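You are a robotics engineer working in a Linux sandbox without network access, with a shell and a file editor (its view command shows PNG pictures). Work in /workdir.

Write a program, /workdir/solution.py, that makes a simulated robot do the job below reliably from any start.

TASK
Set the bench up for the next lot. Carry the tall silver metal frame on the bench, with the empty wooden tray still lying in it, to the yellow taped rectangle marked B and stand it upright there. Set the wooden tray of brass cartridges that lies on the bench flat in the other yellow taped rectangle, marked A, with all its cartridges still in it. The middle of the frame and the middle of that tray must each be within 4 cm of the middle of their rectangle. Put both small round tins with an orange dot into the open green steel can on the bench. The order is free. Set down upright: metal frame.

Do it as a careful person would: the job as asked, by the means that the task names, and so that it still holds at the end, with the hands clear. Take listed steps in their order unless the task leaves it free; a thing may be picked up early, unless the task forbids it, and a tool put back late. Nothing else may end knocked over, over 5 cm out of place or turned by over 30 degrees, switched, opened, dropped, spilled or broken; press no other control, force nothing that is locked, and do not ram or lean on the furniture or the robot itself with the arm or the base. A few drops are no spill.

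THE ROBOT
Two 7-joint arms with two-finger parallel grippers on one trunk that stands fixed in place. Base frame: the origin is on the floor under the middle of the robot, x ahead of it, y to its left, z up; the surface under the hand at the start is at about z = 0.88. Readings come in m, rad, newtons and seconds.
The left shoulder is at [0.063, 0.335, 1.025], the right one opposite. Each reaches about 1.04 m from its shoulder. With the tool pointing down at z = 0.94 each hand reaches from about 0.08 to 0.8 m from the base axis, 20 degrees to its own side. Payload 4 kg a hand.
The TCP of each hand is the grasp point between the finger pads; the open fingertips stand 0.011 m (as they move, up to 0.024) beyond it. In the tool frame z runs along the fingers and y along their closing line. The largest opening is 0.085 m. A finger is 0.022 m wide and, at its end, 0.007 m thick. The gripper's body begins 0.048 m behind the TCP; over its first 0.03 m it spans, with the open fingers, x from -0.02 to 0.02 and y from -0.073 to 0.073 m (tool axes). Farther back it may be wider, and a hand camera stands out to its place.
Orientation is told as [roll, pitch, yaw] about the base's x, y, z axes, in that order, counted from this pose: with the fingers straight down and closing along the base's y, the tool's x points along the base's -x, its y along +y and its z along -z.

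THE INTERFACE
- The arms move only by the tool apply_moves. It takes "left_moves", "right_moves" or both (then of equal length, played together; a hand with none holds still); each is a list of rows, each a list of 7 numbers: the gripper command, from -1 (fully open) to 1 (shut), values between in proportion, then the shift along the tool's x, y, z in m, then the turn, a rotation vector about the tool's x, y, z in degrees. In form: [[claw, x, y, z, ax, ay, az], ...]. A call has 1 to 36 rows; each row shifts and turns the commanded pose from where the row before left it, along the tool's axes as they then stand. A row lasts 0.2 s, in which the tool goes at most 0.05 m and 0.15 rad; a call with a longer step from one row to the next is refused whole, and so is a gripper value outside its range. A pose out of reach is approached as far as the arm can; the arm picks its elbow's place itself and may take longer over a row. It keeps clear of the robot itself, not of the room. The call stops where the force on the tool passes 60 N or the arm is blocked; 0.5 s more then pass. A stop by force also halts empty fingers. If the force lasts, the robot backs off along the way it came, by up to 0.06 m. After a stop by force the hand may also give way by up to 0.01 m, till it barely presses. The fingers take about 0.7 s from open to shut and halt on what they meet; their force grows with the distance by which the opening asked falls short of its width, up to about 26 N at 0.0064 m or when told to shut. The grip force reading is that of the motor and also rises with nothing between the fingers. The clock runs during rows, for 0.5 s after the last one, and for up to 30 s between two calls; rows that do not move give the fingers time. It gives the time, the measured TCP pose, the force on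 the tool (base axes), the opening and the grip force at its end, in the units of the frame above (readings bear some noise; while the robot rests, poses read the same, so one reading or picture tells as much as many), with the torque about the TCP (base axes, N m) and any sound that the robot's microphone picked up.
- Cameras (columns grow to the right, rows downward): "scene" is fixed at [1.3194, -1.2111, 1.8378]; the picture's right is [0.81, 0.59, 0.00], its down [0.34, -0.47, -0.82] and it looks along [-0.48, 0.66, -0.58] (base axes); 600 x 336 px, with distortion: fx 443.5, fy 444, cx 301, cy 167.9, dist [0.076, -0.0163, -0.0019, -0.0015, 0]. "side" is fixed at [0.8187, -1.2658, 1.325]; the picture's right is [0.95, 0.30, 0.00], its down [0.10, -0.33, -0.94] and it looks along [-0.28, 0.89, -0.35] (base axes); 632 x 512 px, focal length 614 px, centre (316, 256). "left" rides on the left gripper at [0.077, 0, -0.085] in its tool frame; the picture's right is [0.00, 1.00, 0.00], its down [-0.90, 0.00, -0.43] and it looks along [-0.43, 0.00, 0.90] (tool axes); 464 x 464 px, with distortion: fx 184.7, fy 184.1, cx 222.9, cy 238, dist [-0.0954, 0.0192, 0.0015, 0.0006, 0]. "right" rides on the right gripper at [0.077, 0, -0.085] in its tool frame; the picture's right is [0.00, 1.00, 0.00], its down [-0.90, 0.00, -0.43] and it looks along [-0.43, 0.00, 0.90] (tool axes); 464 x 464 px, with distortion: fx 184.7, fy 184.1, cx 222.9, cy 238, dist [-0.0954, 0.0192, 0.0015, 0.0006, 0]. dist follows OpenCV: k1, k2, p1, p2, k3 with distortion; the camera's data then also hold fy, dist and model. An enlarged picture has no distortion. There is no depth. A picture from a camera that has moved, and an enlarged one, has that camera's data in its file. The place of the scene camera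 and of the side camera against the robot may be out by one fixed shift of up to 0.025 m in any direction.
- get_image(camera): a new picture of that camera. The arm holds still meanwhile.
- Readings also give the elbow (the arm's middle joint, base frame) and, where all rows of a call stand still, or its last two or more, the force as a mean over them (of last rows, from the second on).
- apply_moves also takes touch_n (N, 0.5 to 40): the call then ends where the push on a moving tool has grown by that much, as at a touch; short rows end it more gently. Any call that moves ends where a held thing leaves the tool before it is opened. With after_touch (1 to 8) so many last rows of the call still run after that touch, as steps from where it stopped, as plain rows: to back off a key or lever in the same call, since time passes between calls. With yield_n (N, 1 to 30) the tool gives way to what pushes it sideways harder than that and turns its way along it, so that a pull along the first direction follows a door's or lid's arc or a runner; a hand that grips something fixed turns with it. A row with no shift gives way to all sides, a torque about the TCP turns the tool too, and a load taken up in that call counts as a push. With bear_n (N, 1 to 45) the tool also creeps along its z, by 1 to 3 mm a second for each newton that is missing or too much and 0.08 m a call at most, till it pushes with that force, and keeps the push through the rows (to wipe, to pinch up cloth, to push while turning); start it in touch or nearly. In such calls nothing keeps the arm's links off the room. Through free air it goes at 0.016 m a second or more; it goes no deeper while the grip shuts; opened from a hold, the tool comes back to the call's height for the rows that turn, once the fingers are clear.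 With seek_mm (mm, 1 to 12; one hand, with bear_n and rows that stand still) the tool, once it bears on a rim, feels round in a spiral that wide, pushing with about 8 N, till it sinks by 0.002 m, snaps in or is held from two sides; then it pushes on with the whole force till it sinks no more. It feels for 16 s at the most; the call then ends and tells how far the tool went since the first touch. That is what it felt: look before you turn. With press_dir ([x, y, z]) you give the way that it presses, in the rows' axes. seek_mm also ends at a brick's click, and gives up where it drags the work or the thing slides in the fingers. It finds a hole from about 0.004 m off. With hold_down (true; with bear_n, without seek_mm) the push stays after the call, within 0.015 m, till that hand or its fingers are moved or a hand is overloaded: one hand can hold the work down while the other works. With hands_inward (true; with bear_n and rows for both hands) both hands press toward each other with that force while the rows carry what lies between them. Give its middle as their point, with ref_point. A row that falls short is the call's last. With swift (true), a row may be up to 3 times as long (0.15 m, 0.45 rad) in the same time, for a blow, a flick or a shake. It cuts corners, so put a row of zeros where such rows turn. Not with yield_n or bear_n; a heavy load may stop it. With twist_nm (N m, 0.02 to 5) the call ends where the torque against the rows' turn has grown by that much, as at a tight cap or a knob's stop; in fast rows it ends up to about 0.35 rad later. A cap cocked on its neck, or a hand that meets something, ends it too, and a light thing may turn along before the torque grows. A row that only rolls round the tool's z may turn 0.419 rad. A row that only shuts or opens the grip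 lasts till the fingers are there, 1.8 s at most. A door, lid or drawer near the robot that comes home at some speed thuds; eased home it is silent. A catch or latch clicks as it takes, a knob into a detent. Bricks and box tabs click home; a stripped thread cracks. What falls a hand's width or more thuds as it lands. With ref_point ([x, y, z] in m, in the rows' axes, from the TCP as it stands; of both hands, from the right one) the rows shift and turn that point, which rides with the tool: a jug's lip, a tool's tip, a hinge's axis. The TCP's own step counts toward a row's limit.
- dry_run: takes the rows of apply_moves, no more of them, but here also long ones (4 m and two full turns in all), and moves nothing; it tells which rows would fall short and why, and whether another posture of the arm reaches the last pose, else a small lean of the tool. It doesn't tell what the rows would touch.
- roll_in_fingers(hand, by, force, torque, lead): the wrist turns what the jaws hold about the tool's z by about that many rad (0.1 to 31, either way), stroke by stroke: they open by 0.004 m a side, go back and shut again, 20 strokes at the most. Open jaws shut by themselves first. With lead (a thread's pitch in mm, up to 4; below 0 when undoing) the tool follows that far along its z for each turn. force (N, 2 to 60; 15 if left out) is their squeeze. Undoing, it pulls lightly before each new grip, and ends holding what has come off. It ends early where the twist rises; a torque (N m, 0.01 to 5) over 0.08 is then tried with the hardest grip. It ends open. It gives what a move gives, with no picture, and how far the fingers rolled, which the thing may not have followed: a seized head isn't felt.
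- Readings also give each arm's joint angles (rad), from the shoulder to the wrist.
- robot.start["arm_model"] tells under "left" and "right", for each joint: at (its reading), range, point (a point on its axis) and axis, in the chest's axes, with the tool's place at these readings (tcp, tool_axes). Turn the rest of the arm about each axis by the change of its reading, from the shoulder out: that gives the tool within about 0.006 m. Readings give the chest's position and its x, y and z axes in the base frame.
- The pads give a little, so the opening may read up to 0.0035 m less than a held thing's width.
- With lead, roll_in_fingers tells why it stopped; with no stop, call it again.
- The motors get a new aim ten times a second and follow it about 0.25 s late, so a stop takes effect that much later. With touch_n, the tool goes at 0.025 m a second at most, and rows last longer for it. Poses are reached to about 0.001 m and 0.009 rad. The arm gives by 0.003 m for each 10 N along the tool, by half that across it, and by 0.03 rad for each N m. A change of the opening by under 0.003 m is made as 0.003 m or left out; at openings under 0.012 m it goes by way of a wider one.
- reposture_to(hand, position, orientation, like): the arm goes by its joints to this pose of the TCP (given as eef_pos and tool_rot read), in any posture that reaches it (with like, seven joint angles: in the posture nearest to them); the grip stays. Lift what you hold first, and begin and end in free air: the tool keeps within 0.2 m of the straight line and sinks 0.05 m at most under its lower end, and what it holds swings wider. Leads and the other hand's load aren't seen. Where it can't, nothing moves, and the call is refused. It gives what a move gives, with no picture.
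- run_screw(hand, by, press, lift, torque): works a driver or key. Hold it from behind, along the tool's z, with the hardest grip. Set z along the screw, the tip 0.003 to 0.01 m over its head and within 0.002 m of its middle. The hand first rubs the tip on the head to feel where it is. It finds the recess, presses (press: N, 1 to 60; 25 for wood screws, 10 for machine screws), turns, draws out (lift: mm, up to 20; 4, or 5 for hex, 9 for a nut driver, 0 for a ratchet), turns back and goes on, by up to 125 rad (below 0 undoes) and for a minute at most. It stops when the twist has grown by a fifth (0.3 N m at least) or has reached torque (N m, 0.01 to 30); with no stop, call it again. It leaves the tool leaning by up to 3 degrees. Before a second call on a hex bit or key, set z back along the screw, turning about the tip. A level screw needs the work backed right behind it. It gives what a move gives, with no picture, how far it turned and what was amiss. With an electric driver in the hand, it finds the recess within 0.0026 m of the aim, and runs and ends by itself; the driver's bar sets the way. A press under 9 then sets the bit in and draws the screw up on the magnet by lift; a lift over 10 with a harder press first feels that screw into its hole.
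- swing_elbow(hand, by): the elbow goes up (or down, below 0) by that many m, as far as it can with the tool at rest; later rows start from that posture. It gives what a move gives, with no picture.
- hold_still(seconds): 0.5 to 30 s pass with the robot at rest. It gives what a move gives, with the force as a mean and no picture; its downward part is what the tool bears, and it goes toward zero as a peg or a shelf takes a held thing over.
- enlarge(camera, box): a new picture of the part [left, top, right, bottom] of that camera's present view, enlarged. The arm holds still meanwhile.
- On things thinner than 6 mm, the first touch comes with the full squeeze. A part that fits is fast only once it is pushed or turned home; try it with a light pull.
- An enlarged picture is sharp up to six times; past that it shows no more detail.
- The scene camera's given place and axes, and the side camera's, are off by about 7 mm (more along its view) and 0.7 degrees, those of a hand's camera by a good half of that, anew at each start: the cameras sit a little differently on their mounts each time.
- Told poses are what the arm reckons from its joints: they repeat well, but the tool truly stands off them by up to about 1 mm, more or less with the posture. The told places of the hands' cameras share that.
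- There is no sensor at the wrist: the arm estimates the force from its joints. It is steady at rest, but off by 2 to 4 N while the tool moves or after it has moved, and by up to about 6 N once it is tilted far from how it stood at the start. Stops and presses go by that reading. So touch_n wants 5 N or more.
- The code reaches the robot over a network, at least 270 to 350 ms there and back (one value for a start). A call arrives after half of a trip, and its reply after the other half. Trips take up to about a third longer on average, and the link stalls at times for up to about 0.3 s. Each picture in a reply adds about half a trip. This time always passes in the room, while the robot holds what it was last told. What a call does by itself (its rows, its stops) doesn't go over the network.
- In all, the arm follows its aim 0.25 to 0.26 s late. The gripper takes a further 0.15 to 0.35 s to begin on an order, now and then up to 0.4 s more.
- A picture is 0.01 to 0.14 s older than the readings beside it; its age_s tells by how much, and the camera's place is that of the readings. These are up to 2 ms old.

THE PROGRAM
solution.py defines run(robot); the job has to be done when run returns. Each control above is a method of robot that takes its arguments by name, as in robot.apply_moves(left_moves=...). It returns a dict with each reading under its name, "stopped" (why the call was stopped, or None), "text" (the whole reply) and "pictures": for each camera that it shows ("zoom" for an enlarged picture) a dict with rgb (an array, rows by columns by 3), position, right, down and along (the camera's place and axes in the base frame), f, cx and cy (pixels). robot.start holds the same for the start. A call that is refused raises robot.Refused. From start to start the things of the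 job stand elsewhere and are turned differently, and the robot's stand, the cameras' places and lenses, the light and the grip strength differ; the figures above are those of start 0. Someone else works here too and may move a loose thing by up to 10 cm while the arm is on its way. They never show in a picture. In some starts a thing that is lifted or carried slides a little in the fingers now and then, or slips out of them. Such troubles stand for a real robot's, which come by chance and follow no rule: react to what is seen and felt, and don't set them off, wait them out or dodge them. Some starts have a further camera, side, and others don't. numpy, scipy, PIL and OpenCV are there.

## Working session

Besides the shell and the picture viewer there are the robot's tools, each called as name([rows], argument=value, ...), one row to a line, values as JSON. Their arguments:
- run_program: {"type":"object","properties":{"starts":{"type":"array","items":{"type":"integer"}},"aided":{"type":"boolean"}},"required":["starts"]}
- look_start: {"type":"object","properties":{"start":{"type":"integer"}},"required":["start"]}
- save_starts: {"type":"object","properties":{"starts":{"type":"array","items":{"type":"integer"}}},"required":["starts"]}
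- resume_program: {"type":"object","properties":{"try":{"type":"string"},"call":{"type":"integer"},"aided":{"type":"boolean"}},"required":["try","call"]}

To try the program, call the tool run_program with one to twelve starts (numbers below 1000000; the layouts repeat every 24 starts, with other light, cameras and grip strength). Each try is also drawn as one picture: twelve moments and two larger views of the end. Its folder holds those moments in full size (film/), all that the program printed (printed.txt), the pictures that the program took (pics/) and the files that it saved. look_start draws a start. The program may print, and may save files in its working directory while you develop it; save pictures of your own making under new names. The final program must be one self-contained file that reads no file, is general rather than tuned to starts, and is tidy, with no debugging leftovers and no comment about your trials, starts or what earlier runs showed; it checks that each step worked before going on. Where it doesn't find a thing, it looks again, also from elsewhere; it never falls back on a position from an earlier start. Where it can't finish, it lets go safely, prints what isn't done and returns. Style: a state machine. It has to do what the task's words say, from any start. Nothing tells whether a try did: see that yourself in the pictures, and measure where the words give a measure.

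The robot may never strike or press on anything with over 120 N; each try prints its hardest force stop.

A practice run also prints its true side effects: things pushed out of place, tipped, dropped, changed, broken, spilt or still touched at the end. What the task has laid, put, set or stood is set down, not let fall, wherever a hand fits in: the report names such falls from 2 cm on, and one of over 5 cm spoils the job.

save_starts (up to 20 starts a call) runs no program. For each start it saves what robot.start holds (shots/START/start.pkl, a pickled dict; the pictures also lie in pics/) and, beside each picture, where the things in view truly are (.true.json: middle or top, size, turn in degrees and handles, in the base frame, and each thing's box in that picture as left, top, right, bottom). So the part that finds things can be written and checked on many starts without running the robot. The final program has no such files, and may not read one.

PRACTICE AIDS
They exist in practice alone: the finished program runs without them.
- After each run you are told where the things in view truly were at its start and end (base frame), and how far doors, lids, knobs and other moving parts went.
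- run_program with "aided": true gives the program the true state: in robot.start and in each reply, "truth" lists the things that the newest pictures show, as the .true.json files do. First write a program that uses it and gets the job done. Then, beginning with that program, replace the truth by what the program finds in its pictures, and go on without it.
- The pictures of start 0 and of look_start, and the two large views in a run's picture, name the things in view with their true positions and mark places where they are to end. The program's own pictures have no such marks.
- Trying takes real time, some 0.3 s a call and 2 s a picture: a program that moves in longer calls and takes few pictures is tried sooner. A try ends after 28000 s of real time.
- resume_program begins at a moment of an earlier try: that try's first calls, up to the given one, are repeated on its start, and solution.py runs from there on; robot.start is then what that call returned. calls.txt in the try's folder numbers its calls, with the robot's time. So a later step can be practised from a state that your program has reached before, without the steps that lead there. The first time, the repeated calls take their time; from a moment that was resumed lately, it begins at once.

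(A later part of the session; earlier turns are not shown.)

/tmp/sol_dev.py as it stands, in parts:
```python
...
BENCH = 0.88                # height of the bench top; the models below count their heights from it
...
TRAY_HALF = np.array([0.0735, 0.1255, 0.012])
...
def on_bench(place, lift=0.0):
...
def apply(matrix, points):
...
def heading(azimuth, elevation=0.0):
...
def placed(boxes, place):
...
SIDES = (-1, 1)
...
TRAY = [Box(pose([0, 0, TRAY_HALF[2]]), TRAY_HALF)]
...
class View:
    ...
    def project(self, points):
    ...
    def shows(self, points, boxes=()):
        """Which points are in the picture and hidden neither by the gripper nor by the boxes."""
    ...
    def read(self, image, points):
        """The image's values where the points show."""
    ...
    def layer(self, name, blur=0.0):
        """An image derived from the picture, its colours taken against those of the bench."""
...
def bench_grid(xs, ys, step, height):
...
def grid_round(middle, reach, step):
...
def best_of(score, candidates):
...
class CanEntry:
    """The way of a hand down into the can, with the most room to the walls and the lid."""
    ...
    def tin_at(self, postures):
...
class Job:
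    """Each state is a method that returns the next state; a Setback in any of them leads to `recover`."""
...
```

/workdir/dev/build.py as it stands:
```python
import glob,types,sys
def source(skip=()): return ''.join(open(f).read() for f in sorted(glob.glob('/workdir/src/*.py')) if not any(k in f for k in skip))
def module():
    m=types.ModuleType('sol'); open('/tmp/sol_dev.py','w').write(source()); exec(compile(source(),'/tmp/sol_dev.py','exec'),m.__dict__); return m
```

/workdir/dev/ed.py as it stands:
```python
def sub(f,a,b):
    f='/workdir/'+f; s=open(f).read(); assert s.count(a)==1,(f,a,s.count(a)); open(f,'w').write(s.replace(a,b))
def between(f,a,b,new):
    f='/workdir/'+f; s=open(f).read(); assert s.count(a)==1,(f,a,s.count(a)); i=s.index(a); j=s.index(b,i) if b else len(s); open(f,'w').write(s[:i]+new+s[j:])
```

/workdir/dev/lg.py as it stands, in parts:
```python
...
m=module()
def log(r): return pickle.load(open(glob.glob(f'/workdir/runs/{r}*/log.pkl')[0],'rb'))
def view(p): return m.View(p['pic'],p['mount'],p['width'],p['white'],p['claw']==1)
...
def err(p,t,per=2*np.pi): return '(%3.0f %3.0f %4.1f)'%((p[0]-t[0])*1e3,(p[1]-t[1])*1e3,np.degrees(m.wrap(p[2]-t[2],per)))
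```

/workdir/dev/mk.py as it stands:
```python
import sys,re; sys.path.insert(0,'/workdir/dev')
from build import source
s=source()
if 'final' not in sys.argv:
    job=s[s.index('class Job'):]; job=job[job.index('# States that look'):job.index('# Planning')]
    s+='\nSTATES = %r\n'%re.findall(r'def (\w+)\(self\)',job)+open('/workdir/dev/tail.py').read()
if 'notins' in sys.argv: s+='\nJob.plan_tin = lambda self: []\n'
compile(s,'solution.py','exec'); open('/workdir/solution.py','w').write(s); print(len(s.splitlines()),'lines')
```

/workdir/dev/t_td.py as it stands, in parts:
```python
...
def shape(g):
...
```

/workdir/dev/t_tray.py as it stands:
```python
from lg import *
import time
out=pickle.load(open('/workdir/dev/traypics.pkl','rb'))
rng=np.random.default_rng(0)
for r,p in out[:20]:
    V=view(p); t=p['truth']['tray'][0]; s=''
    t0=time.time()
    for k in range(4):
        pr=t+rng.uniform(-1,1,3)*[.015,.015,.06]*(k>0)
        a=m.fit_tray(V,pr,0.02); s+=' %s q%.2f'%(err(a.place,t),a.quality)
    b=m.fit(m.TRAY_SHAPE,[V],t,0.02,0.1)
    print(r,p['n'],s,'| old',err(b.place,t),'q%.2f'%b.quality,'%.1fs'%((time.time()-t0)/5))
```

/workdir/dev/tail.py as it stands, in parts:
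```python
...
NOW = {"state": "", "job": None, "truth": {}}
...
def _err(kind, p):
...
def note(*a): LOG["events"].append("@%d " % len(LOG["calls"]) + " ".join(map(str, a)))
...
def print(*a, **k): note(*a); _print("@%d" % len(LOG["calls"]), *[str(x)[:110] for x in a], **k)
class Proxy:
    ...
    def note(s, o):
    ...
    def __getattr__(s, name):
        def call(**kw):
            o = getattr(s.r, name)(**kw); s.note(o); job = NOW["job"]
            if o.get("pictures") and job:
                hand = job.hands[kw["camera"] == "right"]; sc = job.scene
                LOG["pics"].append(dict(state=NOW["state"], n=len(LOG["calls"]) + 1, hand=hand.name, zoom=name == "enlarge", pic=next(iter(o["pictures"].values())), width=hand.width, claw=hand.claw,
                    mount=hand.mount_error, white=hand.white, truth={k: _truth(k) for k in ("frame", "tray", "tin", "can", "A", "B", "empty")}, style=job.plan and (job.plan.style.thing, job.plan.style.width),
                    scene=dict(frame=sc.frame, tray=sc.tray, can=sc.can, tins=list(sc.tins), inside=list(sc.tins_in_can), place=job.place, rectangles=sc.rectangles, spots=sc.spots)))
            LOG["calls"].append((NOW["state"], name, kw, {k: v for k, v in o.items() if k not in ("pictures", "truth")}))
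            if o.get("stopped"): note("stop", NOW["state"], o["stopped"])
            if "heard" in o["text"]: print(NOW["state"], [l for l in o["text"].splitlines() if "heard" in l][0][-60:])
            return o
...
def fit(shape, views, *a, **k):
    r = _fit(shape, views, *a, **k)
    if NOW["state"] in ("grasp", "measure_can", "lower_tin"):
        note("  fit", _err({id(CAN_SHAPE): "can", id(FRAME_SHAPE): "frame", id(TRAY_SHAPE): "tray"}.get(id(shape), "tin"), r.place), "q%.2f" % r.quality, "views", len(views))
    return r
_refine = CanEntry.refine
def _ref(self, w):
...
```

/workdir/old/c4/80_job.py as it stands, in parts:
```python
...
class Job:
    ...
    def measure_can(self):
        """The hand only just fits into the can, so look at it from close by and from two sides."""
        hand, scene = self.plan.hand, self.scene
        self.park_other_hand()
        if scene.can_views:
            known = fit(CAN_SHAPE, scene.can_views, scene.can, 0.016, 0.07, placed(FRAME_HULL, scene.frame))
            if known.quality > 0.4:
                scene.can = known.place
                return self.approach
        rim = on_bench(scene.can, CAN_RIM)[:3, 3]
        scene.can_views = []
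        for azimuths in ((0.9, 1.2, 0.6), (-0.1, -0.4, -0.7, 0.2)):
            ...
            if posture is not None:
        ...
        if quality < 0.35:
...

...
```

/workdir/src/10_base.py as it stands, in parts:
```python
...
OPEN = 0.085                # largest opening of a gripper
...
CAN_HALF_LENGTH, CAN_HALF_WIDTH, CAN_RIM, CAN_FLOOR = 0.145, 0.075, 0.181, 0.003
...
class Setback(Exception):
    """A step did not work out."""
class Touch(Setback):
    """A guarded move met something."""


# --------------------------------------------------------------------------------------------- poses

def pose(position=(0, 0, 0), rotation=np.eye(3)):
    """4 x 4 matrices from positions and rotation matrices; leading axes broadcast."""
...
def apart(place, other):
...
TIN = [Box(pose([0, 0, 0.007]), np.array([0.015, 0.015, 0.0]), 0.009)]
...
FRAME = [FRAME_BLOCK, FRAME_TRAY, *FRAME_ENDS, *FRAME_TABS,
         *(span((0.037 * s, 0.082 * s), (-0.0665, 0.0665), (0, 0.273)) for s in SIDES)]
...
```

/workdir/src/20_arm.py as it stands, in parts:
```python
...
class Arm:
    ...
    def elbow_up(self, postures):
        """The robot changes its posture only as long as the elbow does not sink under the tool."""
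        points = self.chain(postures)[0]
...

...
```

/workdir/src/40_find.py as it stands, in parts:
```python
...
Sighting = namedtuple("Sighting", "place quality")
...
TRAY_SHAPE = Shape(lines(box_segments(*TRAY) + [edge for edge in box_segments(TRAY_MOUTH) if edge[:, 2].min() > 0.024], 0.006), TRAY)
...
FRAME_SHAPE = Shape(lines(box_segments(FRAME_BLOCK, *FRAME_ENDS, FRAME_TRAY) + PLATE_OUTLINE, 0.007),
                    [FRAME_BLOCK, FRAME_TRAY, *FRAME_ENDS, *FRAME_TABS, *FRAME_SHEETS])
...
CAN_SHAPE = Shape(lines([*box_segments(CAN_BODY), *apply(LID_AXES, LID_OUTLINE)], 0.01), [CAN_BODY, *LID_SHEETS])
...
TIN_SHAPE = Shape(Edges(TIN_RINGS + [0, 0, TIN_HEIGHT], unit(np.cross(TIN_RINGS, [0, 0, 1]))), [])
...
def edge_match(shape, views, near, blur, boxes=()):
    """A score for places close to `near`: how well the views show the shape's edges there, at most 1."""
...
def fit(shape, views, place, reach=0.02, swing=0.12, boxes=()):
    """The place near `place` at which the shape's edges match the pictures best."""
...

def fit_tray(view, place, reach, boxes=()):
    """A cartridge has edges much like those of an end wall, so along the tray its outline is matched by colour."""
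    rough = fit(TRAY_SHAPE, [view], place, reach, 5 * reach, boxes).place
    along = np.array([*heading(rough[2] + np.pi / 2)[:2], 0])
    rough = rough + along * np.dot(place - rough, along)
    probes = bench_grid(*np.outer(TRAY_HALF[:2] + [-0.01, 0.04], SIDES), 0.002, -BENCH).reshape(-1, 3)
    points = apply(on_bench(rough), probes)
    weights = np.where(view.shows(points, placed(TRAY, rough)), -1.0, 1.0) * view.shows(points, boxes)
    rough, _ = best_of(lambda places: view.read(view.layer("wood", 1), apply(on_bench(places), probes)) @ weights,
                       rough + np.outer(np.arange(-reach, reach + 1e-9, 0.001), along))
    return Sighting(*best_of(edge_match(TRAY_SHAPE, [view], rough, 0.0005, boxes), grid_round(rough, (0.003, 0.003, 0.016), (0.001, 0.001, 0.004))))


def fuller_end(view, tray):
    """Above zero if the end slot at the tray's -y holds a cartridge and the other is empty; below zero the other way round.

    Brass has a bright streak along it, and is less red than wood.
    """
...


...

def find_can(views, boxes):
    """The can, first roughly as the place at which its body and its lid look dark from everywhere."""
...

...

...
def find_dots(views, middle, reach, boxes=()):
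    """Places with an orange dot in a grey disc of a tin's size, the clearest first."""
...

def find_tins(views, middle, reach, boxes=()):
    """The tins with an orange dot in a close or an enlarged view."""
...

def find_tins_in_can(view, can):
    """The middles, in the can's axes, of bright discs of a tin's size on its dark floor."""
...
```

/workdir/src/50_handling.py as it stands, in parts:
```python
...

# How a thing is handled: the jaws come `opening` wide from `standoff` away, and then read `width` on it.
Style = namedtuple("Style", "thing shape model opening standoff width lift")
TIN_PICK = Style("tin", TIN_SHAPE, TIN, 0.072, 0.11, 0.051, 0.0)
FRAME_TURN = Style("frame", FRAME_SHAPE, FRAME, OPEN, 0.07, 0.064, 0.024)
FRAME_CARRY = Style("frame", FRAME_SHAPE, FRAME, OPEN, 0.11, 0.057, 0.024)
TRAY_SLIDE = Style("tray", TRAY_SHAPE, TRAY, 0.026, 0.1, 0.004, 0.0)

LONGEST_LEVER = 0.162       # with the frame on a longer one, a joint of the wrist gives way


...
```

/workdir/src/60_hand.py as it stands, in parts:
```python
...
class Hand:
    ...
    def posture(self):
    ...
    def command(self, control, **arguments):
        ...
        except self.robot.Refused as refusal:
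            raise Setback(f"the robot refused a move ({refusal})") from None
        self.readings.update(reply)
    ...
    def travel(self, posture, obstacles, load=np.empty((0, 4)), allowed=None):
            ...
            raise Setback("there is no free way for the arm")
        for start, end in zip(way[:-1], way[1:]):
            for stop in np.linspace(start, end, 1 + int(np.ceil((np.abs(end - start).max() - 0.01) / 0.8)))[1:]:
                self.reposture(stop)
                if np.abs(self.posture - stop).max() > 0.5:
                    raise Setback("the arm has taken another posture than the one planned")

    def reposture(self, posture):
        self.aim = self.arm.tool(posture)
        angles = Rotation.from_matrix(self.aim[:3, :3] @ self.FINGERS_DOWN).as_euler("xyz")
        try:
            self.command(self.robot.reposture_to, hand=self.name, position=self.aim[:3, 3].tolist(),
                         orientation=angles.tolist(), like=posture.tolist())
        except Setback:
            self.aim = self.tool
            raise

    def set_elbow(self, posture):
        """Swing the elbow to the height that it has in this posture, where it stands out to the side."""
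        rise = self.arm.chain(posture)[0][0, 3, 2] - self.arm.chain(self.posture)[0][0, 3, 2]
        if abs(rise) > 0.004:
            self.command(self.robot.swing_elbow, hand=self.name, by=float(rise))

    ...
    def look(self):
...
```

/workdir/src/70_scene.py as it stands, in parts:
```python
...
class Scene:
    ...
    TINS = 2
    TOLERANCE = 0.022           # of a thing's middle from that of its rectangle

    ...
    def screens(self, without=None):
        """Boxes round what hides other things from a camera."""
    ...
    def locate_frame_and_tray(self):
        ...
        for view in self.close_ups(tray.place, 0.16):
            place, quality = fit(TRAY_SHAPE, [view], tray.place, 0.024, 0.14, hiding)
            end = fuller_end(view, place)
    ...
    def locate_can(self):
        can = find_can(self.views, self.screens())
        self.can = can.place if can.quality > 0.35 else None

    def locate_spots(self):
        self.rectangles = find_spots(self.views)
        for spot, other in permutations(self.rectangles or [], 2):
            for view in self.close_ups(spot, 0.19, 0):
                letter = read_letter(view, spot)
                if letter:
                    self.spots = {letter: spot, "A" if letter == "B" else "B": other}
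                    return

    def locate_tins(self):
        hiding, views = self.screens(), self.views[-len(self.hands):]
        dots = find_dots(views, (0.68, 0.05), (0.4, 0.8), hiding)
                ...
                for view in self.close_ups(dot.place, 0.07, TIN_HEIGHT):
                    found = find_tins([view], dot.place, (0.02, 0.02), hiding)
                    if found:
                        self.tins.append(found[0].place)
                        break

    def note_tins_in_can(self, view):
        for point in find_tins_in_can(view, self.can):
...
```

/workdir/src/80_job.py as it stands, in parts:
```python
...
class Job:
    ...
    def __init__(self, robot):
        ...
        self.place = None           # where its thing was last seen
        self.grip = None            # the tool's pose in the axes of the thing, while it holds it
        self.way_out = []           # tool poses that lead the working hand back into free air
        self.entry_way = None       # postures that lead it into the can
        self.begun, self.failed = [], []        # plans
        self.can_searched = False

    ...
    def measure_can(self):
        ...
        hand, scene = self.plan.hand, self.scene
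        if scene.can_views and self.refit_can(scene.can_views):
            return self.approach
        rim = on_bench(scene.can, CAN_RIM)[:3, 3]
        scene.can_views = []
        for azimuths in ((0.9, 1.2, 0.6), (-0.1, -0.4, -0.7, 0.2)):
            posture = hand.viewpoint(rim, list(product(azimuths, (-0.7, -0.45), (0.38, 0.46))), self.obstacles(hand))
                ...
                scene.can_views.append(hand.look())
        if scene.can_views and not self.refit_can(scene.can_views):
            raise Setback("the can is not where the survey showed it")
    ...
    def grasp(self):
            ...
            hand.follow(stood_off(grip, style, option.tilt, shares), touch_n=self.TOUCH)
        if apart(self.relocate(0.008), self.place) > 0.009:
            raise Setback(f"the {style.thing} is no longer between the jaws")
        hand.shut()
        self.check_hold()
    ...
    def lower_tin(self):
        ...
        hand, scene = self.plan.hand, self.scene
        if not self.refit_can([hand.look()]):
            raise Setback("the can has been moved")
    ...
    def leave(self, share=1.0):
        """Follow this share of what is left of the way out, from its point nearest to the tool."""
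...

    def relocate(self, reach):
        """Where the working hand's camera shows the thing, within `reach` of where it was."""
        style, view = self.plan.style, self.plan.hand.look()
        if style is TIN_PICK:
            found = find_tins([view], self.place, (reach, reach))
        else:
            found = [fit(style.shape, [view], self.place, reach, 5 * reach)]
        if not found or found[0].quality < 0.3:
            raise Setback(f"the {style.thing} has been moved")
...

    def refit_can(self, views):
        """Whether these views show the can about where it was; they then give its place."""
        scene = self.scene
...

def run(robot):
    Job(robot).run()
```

```bash
cd /workdir && python3 - <<'E'
import sys; sys.path.insert(0,'dev')
from ed import *
between('src/40_find.py','def fit_tray(','def fuller_end','''def fit_tray(view, place, reach, boxes=()):
    """A cartridge has edges much like those of an end wall, so along the tray its outline is matched by colour."""
    found = fit(TRAY_SHAPE, [view], place, reach, 5 * reach, boxes).place
    along = np.array([*heading(found[2] + np.pi / 2)[:2], 0])
    found = found + along * np.dot(place - found, along)
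    probes = bench_grid(*np.outer(TRAY_HALF[:2] + [-0.01, 0.04], SIDES), 0.002, -BENCH).reshape(-1, 3)
    for stretch in (reach, reach / 2):
        points = apply(on_bench(found), probes)
        weights = np.where(view.shows(points, placed(TRAY, found)), -1.0, 1.0) * view.shows(points, boxes)
        found, _ = best_of(lambda places: view.read(view.layer("wood", 1), apply(on_bench(places), probes)) @ weights,
                           found + np.outer(grid_round([0], [stretch], [0.001]), along))
    nearby = grid_round(found, (0.003, 0.003, 0.016), (0.001, 0.001, 0.004))
    return Sighting(*best_of(edge_match(TRAY_SHAPE, [view], found, 0.0005, boxes), nearby))


''')
sub('src/70_scene.py','fit(TRAY_SHAPE, [view], tray.place, 0.024, 0.14, hiding)','fit_tray(view, tray.place, 0.028, hiding)')
E
python3 dev/t_tray.py; cat > dev/t_tray3.py <<'E'
from lg import *
rng=np.random.default_rng(0)
for r in ('017_start7','017_start20','017_start10'):
    L=log(r); seen=set()
    for p in L['pics']:
        if p['state']=='survey' and p['zoom'] and p['scene']['tray'] is None and p['truth']['tray'] and len(seen)<6:
            V=view(p); t=p['truth']['tray'][0]; u,v=V.project(m.on_bench(t)[:3,3]); key=(tuple(np.round(t,2)),p['hand'])
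            if abs(u-V.rgb.shape[1]/2)>60 or abs(v-V.rgb.shape[0]/2)>90 or key in seen: continue
            seen.add(key); s=''; hid=m.placed(m.FRAME_HULL,p['truth']['frame'][0])
            for k in range(4):
                pr=t+rng.uniform(-1,1,3)*[.02,.02,.08]*(k>0)
                a=m.fit_tray(V,pr,0.028,hid); s+=' %s q%.2f'%(err(a.place,t),a.quality)
            b=m.fit(m.TRAY_SHAPE,[V],t,0.024,0.14,hid)
            print(r,p['n'],s,'| old',err(b.place,t),'q%.2f'%b.quality)
E
python3 dev/t_tray3.py
```

```text
017_start7 191  (  0   0  0.1) q0.77 ( -0  -0  0.1) q0.77 (  1   0  0.3) q0.76 ( -0   0  0.1) q0.76 | old (  4 -20  0.1) q0.73 0.1s
017_start7 193  (  1  -0  0.3) q0.77 (  1   0  0.4) q0.77 ( -0  -0  0.1) q0.77 (  1  -0  0.2) q0.77 | old (  3 -18  0.1) q0.76 0.1s
017_start7 213  (  0  -1  0.2) q0.77 (  1  -0  0.3) q0.77 (  0  -0  0.1) q0.77 (  0  -0  0.1) q0.77 | old (  4 -21  0.2) q0.73 0.1s
017_start7 215  (  0   0  0.1) q0.79 ( -0  -0  0.1) q0.79 ( -0  -0  0.0) q0.78 (  0  -0  0.0) q0.79 | old (  4 -20  0.1) q0.75 0.1s
017_start7 217  (  1  -0  0.2) q0.65 ( -0   1 -0.6) q0.56 (  0   0 -0.2) q0.65 (  0   1 -0.2) q0.64 | old (  3 -19 -0.3) q0.67 0.1s
017_start20 535  (  1  -4  0.5) q0.74 (  0  -5  0.3) q0.73 (  1  -4  0.4) q0.74 (  0  -4  0.3) q0.74 | old (  2 -12  0.3) q0.71 0.1s
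017_start20 537  ( -0  -3  0.1) q0.66 ( -0  -3  0.1) q0.66 ( -0  -4  0.1) q0.67 ( -0  -3  0.3) q0.67 | old (  4 -20  0.3) q0.67 0.1s
017_start20 539  ( -0   1  0.6) q0.52 (  2 -16 -0.8) q0.55 ( -5   8 -2.3) q0.55 ( -3   8 -0.9) q0.55 | old (  1  -3  0.6) q0.55 0.1s
017_start20 602  ( -0   0  0.8) q0.74 ( -0   0  0.8) q0.74 ( -0   0  0.7) q0.74 ( -0  -1  0.8) q0.74 | old (  0  -1  0.8) q0.75 0.1s
017_start20 604  ( -0  -1  0.9) q0.75 ( -0  -1  0.9) q0.75 ( -0  -2  0.9) q0.73 ( -0  -2  0.9) q0.73 | old ( -0  -1  0.9) q0.76 0.1s
017_start20 606  (  0  -1  0.7) q0.72 ( -0  -1  0.8) q0.71 ( -0  -2  0.9) q0.70 ( -0  -1  0.6) q0.73 | old ( -0  -1  0.7) q0.75 0.1s
017_start10 449  (  0   1 -0.1) q0.71 (  0   1 -0.0) q0.71 (  0   1  0.0) q0.71 (  0   1  0.1) q0.71 | old (-18   6 -0.1) q0.71 0.1s
017_start10 451  (  1   0 -0.2) q0.70 (  1   1 -0.2) q0.70 (  1   1 -0.3) q0.70 (  0   1 -0.3) q0.70 | old (-19   7 -0.4) q0.72 0.1s
017_start10 453  (  1  -0 -0.3) q0.68 (  1  -0 -0.3) q0.67 (  1  -0 -0.2) q0.66 (  1  -0 -0.4) q0.66 | old (-21   6 -0.3) q0.71 0.1s
017_start10 519  ( -0   1  0.6) q0.68 ( -0   1  0.7) q0.68 ( -0   1  0.7) q0.68 ( -0   2  0.5) q0.68 | old (-19   1  0.2) q0.72 0.1s
017_start10 521  ( -0   1  0.3) q0.69 (  0   1  0.3) q0.69 ( -0   1  0.3) q0.69 (  0   1  0.5) q0.69 | old (-20   1  0.3) q0.73 0.1s
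017_start10 523  (  0   1  0.1) q0.69 (  0  -0  0.6) q0.68 ( 11   0  0.3) q0.69 (  6   1  0.1) q0.66 | old (-22   1 -0.2) q0.71 0.1s
017_start10 590  ( -0   1  0.3) q0.70 (  0   1  0.4) q0.69 (  0   1  0.4) q0.69 ( -0   1  0.4) q0.70 | old (-19   1  0.1) q0.73 0.1s
017_start10 592  ( -0   1  0.3) q0.70 (  0   1  0.3) q0.70 (  0   1  0.2) q0.70 (  0   1  0.3) q0.70 | old (-20   1  0.3) q0.73 0.1s
017_start10 594  (  1   0  0.2) q0.65 (  1   0 -0.0) q0.68 (  1   0  0.2) q0.67 (  6   0  0.0) q0.65 | old (-22   0  0.0) q0.74 0.1s
017_start7 13  ( -1   1  0.2) q0.68 ( -1   2  0.1) q0.68 ( -1   1  0.2) q0.69 ( -1   1  0.2) q0.68 | old ( -1   1  0.2) q0.72
017_start7 14  ( -3   5  0.0) q0.59 ( -3   4  0.0) q0.59 ( -2   5 -0.2) q0.58 ( -2   5 -0.2) q0.58 | old ( -3   4  0.0) q0.63
017_start7 230  (  2   2 -0.5) q0.69 (  1   2 -0.5) q0.69 (  1   2 -0.5) q0.69 (  2   2 -0.5) q0.69 | old (  2   2 -0.5) q0.73
017_start20 13  (  1  -2  0.8) q0.68 (  1  -1  0.8) q0.68 (  1  -2  0.8) q0.67 (  2  -1  0.8) q0.67 | old (  1  -1  0.8) q0.71
017_start20 619  ( -0   0  0.1) q0.68 (  1   0  0.0) q0.68 (  0   0  0.0) q0.68 ( -0   0  0.1) q0.68 | old (  0   0  0.1) q0.71
017_start10 14  (  3   5  0.2) q0.65 (  3   5  0.2) q0.66 (  2   5  0.2) q0.65 (  3   5  0.2) q0.65 | old (  2   5  0.2) q0.69
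017_start10 466  (  2   8  0.5) q0.70 (  2   8  0.5) q0.70 (  2   8  0.5) q0.70 (  2   8  0.5) q0.70 | old (  2   8  0.5) q0.73
017_start10 535  (  2   7  0.4) q0.70 (  2   7  0.4) q0.69 (  2   7  0.5) q0.69 (  2   7  0.4) q0.69 | old (  2   7  0.4) q0.73
```

```bash
cd /workdir && python3 - <<'E'
import sys; sys.path.insert(0,'dev')
from ed import *
sub('src/10_base.py','''    """A guarded move met something."""
''','''    """A guarded move met something."""


class Refusal(Setback):
    """The robot did not begin a move."""
''')
sub('src/20_arm.py','''"""The robot changes its posture only as long as the elbow does not sink under the tool."""''','''"""Postures with the elbow under the tool are awkward to get into and out of."""''')
sub('src/60_hand.py','''raise Setback(f"the robot refused a move ({refusal})") from None''','''raise Refusal(f"the robot refused a move ({refusal})") from None''')
between('src/60_hand.py','        for start, end in zip(way[:-1], way[1:]):','    def set_elbow','''        for start, end in zip(way[:-1], way[1:]):
            for stop in np.linspace(start, end, 1 + int(np.ceil((np.abs(end - start).max() - 0.01) / 0.8)))[1:]:
                self.reposture(stop)

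    def reposture(self, posture):
        """The robot refuses some long moves by the joints that it makes in shorter parts."""
        tool = self.arm.tool(posture)
        angles = Rotation.from_matrix(tool[:3, :3] @ self.FINGERS_DOWN).as_euler("xyz")
        try:
            self.command(self.robot.reposture_to, hand=self.name, position=tool[:3, 3].tolist(),
                         orientation=angles.tolist(), like=posture.tolist())
        except Refusal:
            if np.abs(posture - self.posture).max() < 0.08:
                raise
            for stop in np.linspace(self.posture, posture, 4)[1:]:
                self.reposture(stop)
        self.aim = tool
        if np.abs(self.posture - posture).max() > 0.5:
            raise Setback("the arm has taken another posture than the one planned")

''')
sub('src/70_scene.py','TOLERANCE = 0.022 ','TOLERANCE = 0.027 ')
sub('src/70_scene.py','''        self.can = can.place if can.quality > 0.35 else None
''','''        self.can = can.place if can.quality > 0.35 else None
        if self.can is not None and self.can_views:
            self.refit_can(self.can_views)

    def refit_can(self, views):
        """Whether these close views show the can about where it was; they then give its place."""
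        place, quality = fit(CAN_SHAPE, views, self.can, 0.02, 0.09, self.screens(self.can))
        if quality < 0.35:
            self.can_views = []
            return False
        self.can = place
        return True
''')
between('src/70_scene.py','    def note_tins_in_can',None,'''    def unknown_in_can(self, points):
        return [point for point in points if all(apart(point, known) > 0.04 for known in self.tins_in_can)]

    def note_tins_in_can(self, view):
        self.tins_in_can += self.unknown_in_can(find_tins_in_can(view, self.can))

    def note_release(self, views, point):
        """Count the tin that was let go at this point if the views show it; it may lie on top of the other one."""
        seen = [tin for view in views for tin in find_tins_in_can(view, self.can)]
        released = apply(np.linalg.inv(on_bench(self.can)), [point])[0]
        self.tins_in_can += (self.unknown_in_can(seen) or [tin for tin in seen if apart(tin, released) < 0.05])[:1]
''')
sub('src/80_job.py','''        if scene.can_views and self.refit_can(scene.can_views):
            return self.approach
        rim = on_bench(scene.can, CAN_RIM)[:3, 3]
        scene.can_views = []
''','''        if scene.can_views:
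            return self.approach
        rim = on_bench(scene.can, CAN_RIM)[:3, 3]
''')
sub('src/80_job.py','not self.refit_can(scene.can_views)','not scene.refit_can(scene.can_views)')
sub('src/80_job.py','not self.refit_can([hand.look()])','not scene.refit_can([hand.look()])')
between('src/80_job.py','''
    def refit_can(self, views):''','''

def run(robot)''','')
sub('src/80_job.py','''        self.grip = None
        for share in (0.5, 1):
            self.leave(share)
            scene.note_tins_in_can(hand.look())
        return self.survey''','''        self.grip, point, views = None, entry.tin_at(hand.posture), []
        for share in (0.5, 1):
            self.leave(share)
            views.append(hand.look())
        scene.note_release(views, point)
        return self.survey''')
sub('src/80_job.py','''        if apart(self.relocate(0.008), self.place) > 0.009:
            raise Setback(f"the {style.thing} is no longer between the jaws")
''','''        self.relocate(0.008)
''')
between('src/80_job.py','    def relocate(self, reach):','''

def run(robot)''','''    def relocate(self, reach):
        """Where the working hand's camera shows the thing, which must be within `reach` of where it was."""
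        style = self.plan.style
        place, quality = style.fit(self.plan.hand.look(), self.place, reach)
        if quality < style.least_quality or apart(place, self.place) > reach + 0.004:
            raise Setback(f"the {style.thing} is not where it was seen before")
        return place
''')
between('src/50_handling.py','# How a thing is handled','LONGEST_LEVER','''# How a thing is handled: the jaws come `opening` wide from `standoff` away, and then read `width` on it.
# On the way, `fit` must find it in a view with `least_quality`.
Style = namedtuple("Style", "thing model fit least_quality opening standoff width lift")
TIN_PICK = Style("tin", TIN, fit_tin, 0.4, 0.072, 0.11, 0.051, 0.0)
FRAME_TURN = Style("frame", FRAME, fit_frame, 0.23, OPEN, 0.07, 0.064, 0.024)
FRAME_CARRY = Style("frame", FRAME, fit_frame, 0.23, OPEN, 0.11, 0.057, 0.024)
TRAY_SLIDE = Style("tray", TRAY, fit_tray, 0.35, 0.026, 0.1, 0.004, 0.0)

''')
sub('src/40_find.py','''def find_can(views, boxes):''','''def fit_frame(view, place, reach):
    """Many of the frame's edges run alike, so a match close by must also be better than any farther off."""
    return max((fit(FRAME_SHAPE, [view], place, search, 0.1) for search in (reach, 0.11)), key=lambda found: found.quality)


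def find_can(views, boxes):''')
between('src/40_find.py','def find_tins(views','def find_tins_in_can','''def fit_tin(view, place, reach, boxes=()):
    """The tin with an orange dot next to a place, in a close or an enlarged view."""
    dots = [dot.place for dot in find_dots([view], place, (reach, reach), boxes) if dot.quality > 0.2]
    if not dots:
        return Sighting(place, 0.0)
    return fit(TIN_SHAPE, [view], min(dots, key=lambda dot: apart(dot, place)), 0.008, 0, boxes)


''')
sub('src/70_scene.py','''                    found = find_tins([view], dot.place, (0.02, 0.02), hiding)
                    if found:
                        self.tins.append(found[0].place)
''','''                    place, quality = fit_tin(view, dot.place, 0.02, hiding)
                    if quality > TIN_PICK.least_quality:
                        self.tins.append(place)
''')
E
grep -n "style.shape\|find_tins(" src/*.py; python3 dev/mk.py; grep -v -- '->' runs/017_start7/events.txt | head -70
```

```text
1652 lines
@17 survey x1 frame(1 2 -0.2) tray(-3 4 -0.0) can(2 2 -0.1) tin(0 3) tin(1 3) in 0
@19 plan tin 0.051 left 1.1 [0.447 0.459 0.   ] [0.447 0.459 0.   ]
@27   fit can(1 -0 0.2) q0.60 views 2
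@32   fit tin(0 0) q0.83 views 1
@34   fit tin(1 0) q0.84 views 1
@36   fit tin(1 0) q0.61 views 1
@38   entry room [4. 6.] drop 0.017
@44   fit can(0 1 0.2) q0.54 views 1
@44   entry room [4. 6.] drop 0.017
@62 survey x1 frame(1 3 -0.1) tray(-4 10 0.1) can(3 5 1.0) tin(0 3) in 1
@64 plan tin 0.051 left 1.2 [0.471 0.348 0.   ] [0.471 0.348 0.   ]
@64   fit can(1 -0 0.2) q0.60 views 2
@69   fit tin(0 0) q0.84 views 1
@71 Setback in grasp: the tin has been moved
@82 survey x1 frame(1 3 -0.4) tray(-4 10 0.1) can(2 3 0.2) tin(-0 3) in 1
@84 plan tin 0.051 left 2.9 [0.498 0.298 0.   ] [0.498 0.298 0.   ]
@84   fit can(1 -0 0.2) q0.60 views 2
@89   fit tin(-0 0) q0.83 views 1
@91   fit tin(-1 0) q0.79 views 1
@93   fit tin(-1 -0) q0.60 views 1
@95   entry room [4. 5.] drop 0.018
@103   fit can(1 1 0.1) q0.51 views 1
@103   entry room [4. 5.] drop 0.018
@120 survey x1 frame(1 3 -0.2) tray(-3 10 0.1) can(3 5 1.0) in 2
@122 plan frame 0.064 left 6.6 [0.409 0.058 0.171] [ 0.409  0.058 -0.524]
@125   fit frame(-0 0 -0.6) q0.48 views 1
@127   fit frame(-0 -0 -0.2) q0.34 views 1
@129   fit frame(0 -3 -0.1) q0.34 views 1
@147 survey x1 frame(0 2 -0.2) tray(-3 5 0.1) can(1 3 0.2) in 2
@149 plan frame 0.057 right 5.5 [0.419 0.054 2.615] [0.75  0.075 2.129]
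@154   fit frame(-1 1 -0.1) q0.57 views 1
@156   fit frame(-1 1 -0.1) q0.56 views 1
@158   fit frame(-1 2 0.2) q0.48 views 1
@185 survey x2 frame(0 1 0.1) tray(-4 10 0.1) can(1 2 0.3) in 2
@187 plan tray 0.004 right 3.1 [ 0.394 -0.428  3.317] [ 0.75  -0.195  1.571]
@191   fit tray(2 -12 0.1) q0.73 views 1
@193   fit tray(4 -22 -0.3) q0.75 views 1
@194 stop grasp stopped in row 4 (right hand): the force on the tool changed by as much as was asked; the commanded pose now lies on the row's line, as far along as the tool got
@194 Setback in grasp: stopped in row 4 (right hand): the force on the tool changed by as much as was asked; the commanded pose now lies on the row's line, as far along as the tool got
@206 survey x1 frame(1 2 0.2) tray(-3 10 0.1) can(3 3 0.2) in 2
@208 plan tray 0.004 right 3.3 [ 0.395 -0.428  3.317] [ 0.75  -0.195  1.571]
@213   fit tray(1 -0 0.1) q0.79 views 1
@215   fit tray(2 -13 -0.0) q0.74 views 1
@217   fit tray(2 -18 -1.0) q0.68 views 1
@231 survey x1 frame(0 2 0.3) tray(2 2 -0.5) can(3 4 0.6) in 2
@231 The bench is set up.
```

```bash
cd /workdir && cat > dev/t_fr2.py <<'E'
from lg import *
import time
rng=np.random.default_rng(0)
for r in sys.argv[1:]:
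    L=log(r); k=0
    for p in L['pics']:
        if p['state']=='grasp' and p['style'][0]=='frame' and k<9:
            k+=1; V=view(p); t=p['truth']['frame'][0]; t0=time.time()
            a=m.fit_frame(V,t+rng.uniform(-1,1,3)*[.006,.006,.03],0.02); s='%s q%.2f %.1fs |'%(err(a.place,t,np.pi),a.quality,time.time()-t0)
            for j in range(5):
                pr=t+[*(rng.uniform(.03,.1)*m.heading(rng.uniform(0,6.3))[:2]),rng.uniform(-.05,.05)]; b=m.fit_frame(V,pr,0.02)
                s+=' %s%.2f/%2.0f'%('!' if b.quality>=.23 and m.apart(b.place,pr)<.024 else ' ',b.quality,m.apart(b.place,t)*1e3)
            print(r,p['n'],p['style'][1],s,flush=True)
E
python3 dev/t_fr2.py 017_start7 017_start20 017_start10
```

```text
017_start7 125 0.064 ( -0   0 -0.7) q0.48 0.8s |  0.48/ 0  0.48/ 0  0.48/ 0  0.47/ 0  0.46/ 1
017_start7 127 0.064 ( -0  -0 -0.3) q0.35 0.5s |  0.35/ 0  0.34/ 0  0.17/35  0.36/ 0  0.35/ 0
017_start7 129 0.064 ( -0   1 -1.9) q0.31 0.3s |  0.34/ 2  0.33/ 2  0.33/ 2  0.14/19  0.33/ 2
017_start7 154 0.057 ( -1   1 -0.1) q0.57 0.8s |  0.57/ 1  0.57/ 1  0.57/ 1  0.57/ 1  0.57/ 1
017_start7 156 0.057 ( -1   1 -0.1) q0.56 0.7s |  0.56/ 1  0.56/ 1  0.56/ 1  0.56/ 1  0.56/ 1
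017_start7 158 0.057 ( -1   2  0.3) q0.47 0.4s |  0.46/ 2  0.46/ 2  0.12/109  0.47/ 2  0.17/97
017_start20 391 0.064 ( -0  -0 -0.9) q0.48 0.8s |  0.48/ 0  0.48/ 0  0.48/ 0  0.48/ 0  0.48/ 0
017_start20 393 0.064 ( -1  -1 -1.5) q0.35 0.5s |  0.35/ 1  0.11/65  0.35/ 1  0.16/18  0.35/ 1
017_start20 395 0.064 (  0  -2  0.4) q0.35 0.3s |  0.10/117  0.35/ 2  0.35/ 2  0.14/26  0.35/ 2
017_start20 462 0.057 (  1   2  0.0) q0.51 0.6s |  0.51/ 2  0.37/151  0.51/ 2  0.51/ 2  0.51/ 2
017_start20 464 0.057 (  1   1  0.3) q0.49 0.6s |  0.49/ 1  0.48/ 1  0.49/ 2  0.49/ 1  0.49/ 1
017_start20 466 0.057 (  1   3 -0.5) q0.45 0.3s |  0.19/104  0.19/101  0.19/104  0.19/121  0.46/ 3
017_start10 237 0.064 (  0   1 -1.2) q0.50 0.5s |  0.50/ 2  0.50/ 2  0.50/ 2  0.50/ 2  0.50/ 2
017_start10 239 0.064 ( -0   1 -0.8) q0.39 0.4s |  0.39/ 1  0.39/ 0  0.39/ 1  0.39/ 1  0.08/138
017_start10 241 0.064 (  1   1 -2.1) q0.32 0.3s |  0.31/ 1  0.32/ 1  0.29/ 2  0.31/ 1  0.32/ 1
017_start10 300 0.064 (  0   1 -0.7) q0.49 0.6s |  0.49/ 1  0.49/ 1  0.48/ 2  0.49/ 1  0.50/ 1
017_start10 302 0.064 ( -0   0 -0.5) q0.39 0.5s |  0.39/ 0  0.39/ 0  0.39/ 0  0.39/ 0  0.39/ 0
017_start10 304 0.064 (  1   1 -2.1) q0.31 0.4s |  0.28/ 2  0.09/102  0.31/ 1  0.31/ 2  0.31/ 1
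017_start10 374 0.057 ( -0  -0  1.6) q0.35 0.7s |  0.36/ 0  0.35/ 0  0.37/ 0  0.36/ 0  0.36/ 0
017_start10 376 0.057 ( -4  -7 -1.0) q0.32 0.6s |  0.30/ 3  0.30/ 3  0.32/ 8  0.30/ 3  0.32/ 8
017_start10 378 0.057 (  2   2 -1.7) q0.34 0.4s |  0.34/ 2  0.34/ 2  0.34/ 2  0.15/106  0.34/ 2
```

```bash
cd /workdir && python3 - <<'E'
import sys; sys.path.insert(0,'dev')
from ed import *
sub('dev/mk.py',"if 'notins'","if 'final' not in sys.argv: s+='\\nJob.MOST_PLANS, Job.MOST_SETBACKS = 12, 12\\n'\nif 'notins'")
sub('dev/tail.py','''_refine = CanEntry.refine''','''def _logged(style):
    def f(view, place, reach):
        r = style.fit(view, place, reach); note("  look", _err(style.thing, r.place), "q%.2f" % r.quality, "shift %.0f" % (1e3 * apart(r.place, place))); return r
    return style._replace(fit=f)
TIN_PICK, FRAME_TURN, FRAME_CARRY, TRAY_SLIDE = map(_logged, (TIN_PICK, FRAME_TURN, FRAME_CARRY, TRAY_SLIDE))
_refine = CanEntry.refine''')
sub('dev/tail.py','''in ("grasp", "measure_can", "lower_tin")''','''in ("measure_can", "lower_tin")''')
sub('dev/tail.py','''            o = getattr(s.r, name)(**kw); s.note(o); job = NOW["job"]''','''            try: o = getattr(s.r, name)(**kw)
            except s.Refused as e: note("  refused", name, str(e)[:60]); raise
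            s.note(o); job = NOW["job"]''')
E
python3 dev/mk.py
```

```text
1661 lines
```

run_program(starts=[24,25,26,27,28,29], aided=true)

```text
start 24: the program ran to its end; ended at 457 s after 164 calls; force stops 0; side effects: none; picture: runs/020_start24/film.png
truly, at the start (base frame, m): metal frame middle [0.376, -0.264, 1.045], turned 88.0 degrees; taped spot B top [0.75, 0.02, 0.88], turned -90.0 degrees; part-filled wooden tray middle [0.466, -0.674, 0.893], turned 122.0 degrees; taped spot A top [0.75, -0.25, 0.88], turned -90.0 degrees; orange-dot desiccant tin middle [0.42, 0.379, 0.887], turned 87.0 degrees; orange-dot desiccant tin middle [0.33, 0.29, 0.887], turned 123.0 degrees; empty wooden tray middle [0.376, -0.264, 0.897], turned 88.0 degrees
truly, at the end (base frame, m): metal frame middle [0.755, 0.01, 1.045], turned 64.0 degrees; taped spot B top [0.75, 0.02, 0.88], turned -90.0 degrees; part-filled wooden tray middle [0.752, -0.25, 0.893], turned 91.0 degrees; taped spot A top [0.75, -0.25, 0.88], turned -90.0 degrees; orange-dot desiccant tin middle [0.83, 0.188, 0.891], turned 40.0 degrees; orange-dot desiccant tin middle [0.867, 0.226, 0.891], turned 169.0 degrees
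truly, parts that move: can lid turns from 0 (shut) to 103 (open) degrees: 103 at the start, 103 to 103 on the way, 103 at the end; bench scale tare button slides from 0 (shut) to 2 (open) mm: -0 at the start, -0 to -0 on the way, -0 at the end; left bench drawer slides from 0 (shut) to 360 (open) mm: 0 at the start, 0 to 0 on the way, 0 at the end; can latch turns from 0 (shut) to 70 (open) degrees: -0 at the start, -0 to -0 on the way, -0 at the end; right bench drawer slides from 0 (shut) to 360 (open) mm: 0 at the start, 0 to 0 on the way, 0 at the end; grey belt start button slides from 0 (shut) to 4 (open) mm: -0 at the start, -0 to -0 on the way, -0 at the end; reset button slides from 0 (shut) to 4 (open) mm: -0 at the start, -0 to -0 on the way, -0 at the end
@164 The bench is set up.
real 450 cpu 88

start 25: the program ran to its end; ended at 430 s after 178 calls; force stops 0; side effects: none; picture: runs/020_start25/film.png
truly, at the start (base frame, m): metal frame middle [0.515, 0.041, 1.045], turned 30.0 degrees; taped spot B top [0.8, 0.07, 0.88], turned -90.0 degrees; part-filled wooden tray middle [0.643, -0.529, 0.893], turned -147.0 degrees; taped spot A top [0.8, -0.2, 0.88], turned -90.0 degrees; orange-dot desiccant tin middle [0.476, 0.313, 0.887], turned 11.0 degrees; orange-dot desiccant tin middle [0.555, 0.503, 0.887], turned 153.0 degrees; empty wooden tray middle [0.515, 0.041, 0.897], turned 30.0 degrees
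truly, at the end (base frame, m): metal frame middle [0.802, 0.065, 1.045], turned 64.0 degrees; taped spot B top [0.8, 0.07, 0.88], turned -90.0 degrees; part-filled wooden tray middle [0.803, -0.208, 0.893], turned -91.0 degrees; taped spot A top [0.8, -0.2, 0.88], turned -90.0 degrees; orange-dot desiccant tin middle [0.744, 0.288, 0.891], turned -57.0 degrees; lot 2208 steel can top [0.8, 0.31, 0.883], turned 90.0 degrees; orange-dot desiccant tin middle [0.805, 0.289, 0.891], turned 94.0 degrees
truly, parts that move: bench scale tare button slides from 0 (shut) to 2 (open) mm: -0 at the start, -0 to -0 on the way, -0 at the end; left bench drawer slides from 0 (shut) to 360 (open) mm: 0 at the start, 0 to 0 on the way, 0 at the end; can lid turns from 0 (shut) to 103 (open) degrees: 103 at the start, 103 to 103 on the way, 103 at the end; can latch turns from 0 (shut) to 70 (open) degrees: -0 at the start, -0 to -0 on the way, -0 at the end
@31 Setback in bring_tin: stopped in row 6 (left hand): the held thing left the tool; the commanded pose is now th
@83 Setback in bring_tin: stopped in row 5 (left hand): the held thing left the tool; the commanded pose is now th
@178 The bench is set up.
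real 402 cpu 78

start 26: the program ran to its end; ended at 419 s after 167 calls; force stops 0; side effects: none; picture: runs/020_start26/film.png
truly, at the start (base frame, m): metal frame middle [0.422, 0.072, 1.045], turned 53.0 degrees; taped spot B top [0.75, 0.07, 0.88], turned -90.0 degrees; part-filled wooden tray middle [0.402, -0.443, 0.893], turned -143.0 degrees; taped spot A top [0.75, -0.2, 0.88], turned -90.0 degrees; orange-dot desiccant tin middle [0.374, 0.261, 0.887], turned -60.0 degrees; orange-dot desiccant tin middle [0.325, 0.344, 0.887], turned 74.0 degrees; empty wooden tray middle [0.422, 0.072, 0.897], turned 53.0 degrees
truly, at the end (base frame, m): metal frame middle [0.748, 0.072, 1.045], turned 58.0 degrees; taped spot B top [0.75, 0.07, 0.88], turned -90.0 degrees; part-filled wooden tray middle [0.755, -0.199, 0.893], turned -91.0 degrees; taped spot A top [0.75, -0.2, 0.88], turned -90.0 degrees; orange-dot desiccant tin middle [0.741, 0.326, 0.891], turned -94.0 degrees; lot 2208 steel can top [0.75, 0.31, 0.883], turned 90.0 degrees; orange-dot desiccant tin middle [0.693, 0.287, 0.891], turned 67.0 degrees
truly, parts that move: bench scale tare button slides from 0 (shut) to 2 (open) mm: -0 at the start, -0 to -0 on the way, -0 at the end; left bench drawer slides from 0 (shut) to 360 (open) mm: 0 at the start, 0 to 0 on the way, 0 at the end; can lid turns from 0 (shut) to 103 (open) degrees: 103 at the start, 103 to 103 on the way, 103 at the end; can latch turns from 0 (shut) to 70 (open) degrees: -0 at the start, -0 to -0 on the way, -0 at the end
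@167 The bench is set up.
real 441 cpu 77

start 27: the program ran to its end; ended at 409 s after 162 calls; force stops 0; side effects: none; picture: runs/020_start27/film.png
truly, at the start (base frame, m): metal frame middle [0.543, 0.007, 1.045], turned 71.0 degrees; taped spot B top [0.8, 0.02, 0.88], turned -90.0 degrees; part-filled wooden tray middle [0.466, -0.415, 0.893], turned -173.0 degrees; taped spot A top [0.8, -0.25, 0.88], turned -90.0 degrees; orange-dot desiccant tin middle [0.408, 0.352, 0.887], turned 129.0 degrees; lot 2208 steel can top [0.8, 0.26, 0.883], turned 90.0 degrees; orange-dot desiccant tin middle [0.561, 0.449, 0.887], turned 72.0 degrees; empty wooden tray middle [0.543, 0.007, 0.897], turned 71.0 degrees; brass cartridge middle [0.452, -0.308, 0.893], turned -80.0 degrees; brass cartridge middle [0.455, -0.329, 0.893], turned -80.0 degrees; brass cartridge middle [0.458, -0.351, 0.893], turned -80.0 degrees
truly, at the end (base frame, m): metal frame middle [0.801, 0.022, 1.045], turned 64.0 degrees; taped spot B top [0.8, 0.02, 0.88], turned -90.0 degrees; part-filled wooden tray middle [0.8, -0.25, 0.893], turned -90.0 degrees; taped spot A top [0.8, -0.25, 0.88], turned -90.0 degrees; orange-dot desiccant tin middle [0.738, 0.237, 0.891], turned 74.0 degrees; lot 2208 steel can top [0.8, 0.26, 0.883], turned 90.0 degrees; orange-dot desiccant tin middle [0.8, 0.239, 0.891], turned 15.0 degrees
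truly, parts that move: bench scale tare button slides from 0 (shut) to 2 (open) mm: -0 at the start, -0 to -0 on the way, -0 at the end; left bench drawer slides from 0 (shut) to 360 (open) mm: 0 at the start, 0 to 0 on the way, 0 at the end; can lid turns from 0 (shut) to 103 (open) degrees: 103 at the start, 103 to 103 on the way, 103 at the end; can latch turns from 0 (shut) to 70 (open) degrees: -0 at the start, -0 to -0 on the way, -0 at the end
@162 The bench is set up.
real 423 cpu 75

start 28: the program ran to its end; ended at 402 s after 160 calls; force stops 0; side effects: none; picture: runs/020_start28/film.png
truly, at the start (base frame, m): metal frame middle [0.524, 0.021, 1.045], turned -96.0 degrees; taped spot B top [0.8, 0.07, 0.88], turned -90.0 degrees; part-filled wooden tray middle [0.615, -0.627, 0.893], turned -83.0 degrees; taped spot A top [0.8, -0.2, 0.88], turned -90.0 degrees; orange-dot desiccant tin middle [0.496, 0.243, 0.887], turned -124.0 degrees; lot 2208 steel can top [0.8, 0.31, 0.883], turned 90.0 degrees; orange-dot desiccant tin middle [0.522, 0.411, 0.887], turned -111.0 degrees; empty wooden tray middle [0.524, 0.021, 0.897], turned -96.0 degrees
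truly, at the end (base frame, m): metal frame middle [0.792, 0.068, 1.045], turned -64.0 degrees; taped spot B top [0.8, 0.07, 0.88], turned -90.0 degrees; part-filled wooden tray middle [0.801, -0.2, 0.893], turned -90.0 degrees; taped spot A top [0.8, -0.2, 0.88], turned -90.0 degrees; orange-dot desiccant tin middle [0.747, 0.288, 0.891], turned -146.0 degrees; lot 2208 steel can top [0.8, 0.31, 0.883], turned 90.0 degrees; orange-dot desiccant tin middle [0.809, 0.29, 0.891], turned -178.0 degrees
truly, parts that move: bench scale tare button slides from 0 (shut) to 2 (open) mm: -0 at the start, -0 to -0 on the way, -0 at the end; left bench drawer slides from 0 (shut) to 360 (open) mm: 0 at the start, 0 to 0 on the way, 0 at the end; can lid turns from 0 (shut) to 103 (open) degrees: 103 at the start, 103 to 103 on the way, 103 at the end; can latch turns from 0 (shut) to 70 (open) degrees: -0 at the start, -0 to -0 on the way, -0 at the end
@160 The bench is set up.
real 435 cpu 75

start 29: the program ran to its end; ended at 411 s after 169 calls; force stops 0; side effects: none; picture: runs/020_start29/film.png
truly, at the start (base frame, m): metal frame middle [0.429, 0.056, 1.045], turned -134.0 degrees; taped spot B top [0.75, 0.07, 0.88], turned -90.0 degrees; part-filled wooden tray middle [0.524, -0.532, 0.893], turned -110.0 degrees; taped spot A top [0.75, -0.2, 0.88], turned -90.0 degrees; orange-dot desiccant tin middle [0.494, 0.405, 0.887], turned -12.0 degrees; lot 2208 steel can top [0.75, 0.31, 0.883], turned 90.0 degrees; orange-dot desiccant tin middle [0.367, 0.292, 0.887], turned 107.0 degrees; empty wooden tray middle [0.429, 0.056, 0.897], turned -134.0 degrees
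truly, at the end (base frame, m): metal frame middle [0.753, 0.075, 1.045], turned -122.0 degrees; taped spot B top [0.75, 0.07, 0.88], turned -90.0 degrees; part-filled wooden tray middle [0.755, -0.2, 0.893], turned -92.0 degrees; taped spot A top [0.75, -0.2, 0.88], turned -90.0 degrees; orange-dot desiccant tin middle [0.695, 0.292, 0.891], turned -97.0 degrees; lot 2208 steel can top [0.75, 0.31, 0.883], turned 90.0 degrees; orange-dot desiccant tin middle [0.75, 0.29, 0.891], turned 94.0 degrees
truly, parts that move: bench scale tare button slides from 0 (shut) to 2 (open) mm: -0 at the start, -0 to -0 on the way, -0 at the end; left bench drawer slides from 0 (shut) to 360 (open) mm: 0 at the start, 0 to 0 on the way, 0 at the end; can lid turns from 0 (shut) to 103 (open) degrees: 103 at the start, 103 to 103 on the way, 103 at the end; can latch turns from 0 (shut) to 70 (open) degrees: -0 at the start, -0 to -0 on the way, -0 at the end
@169 The bench is set up.
real 423 cpu 79
```

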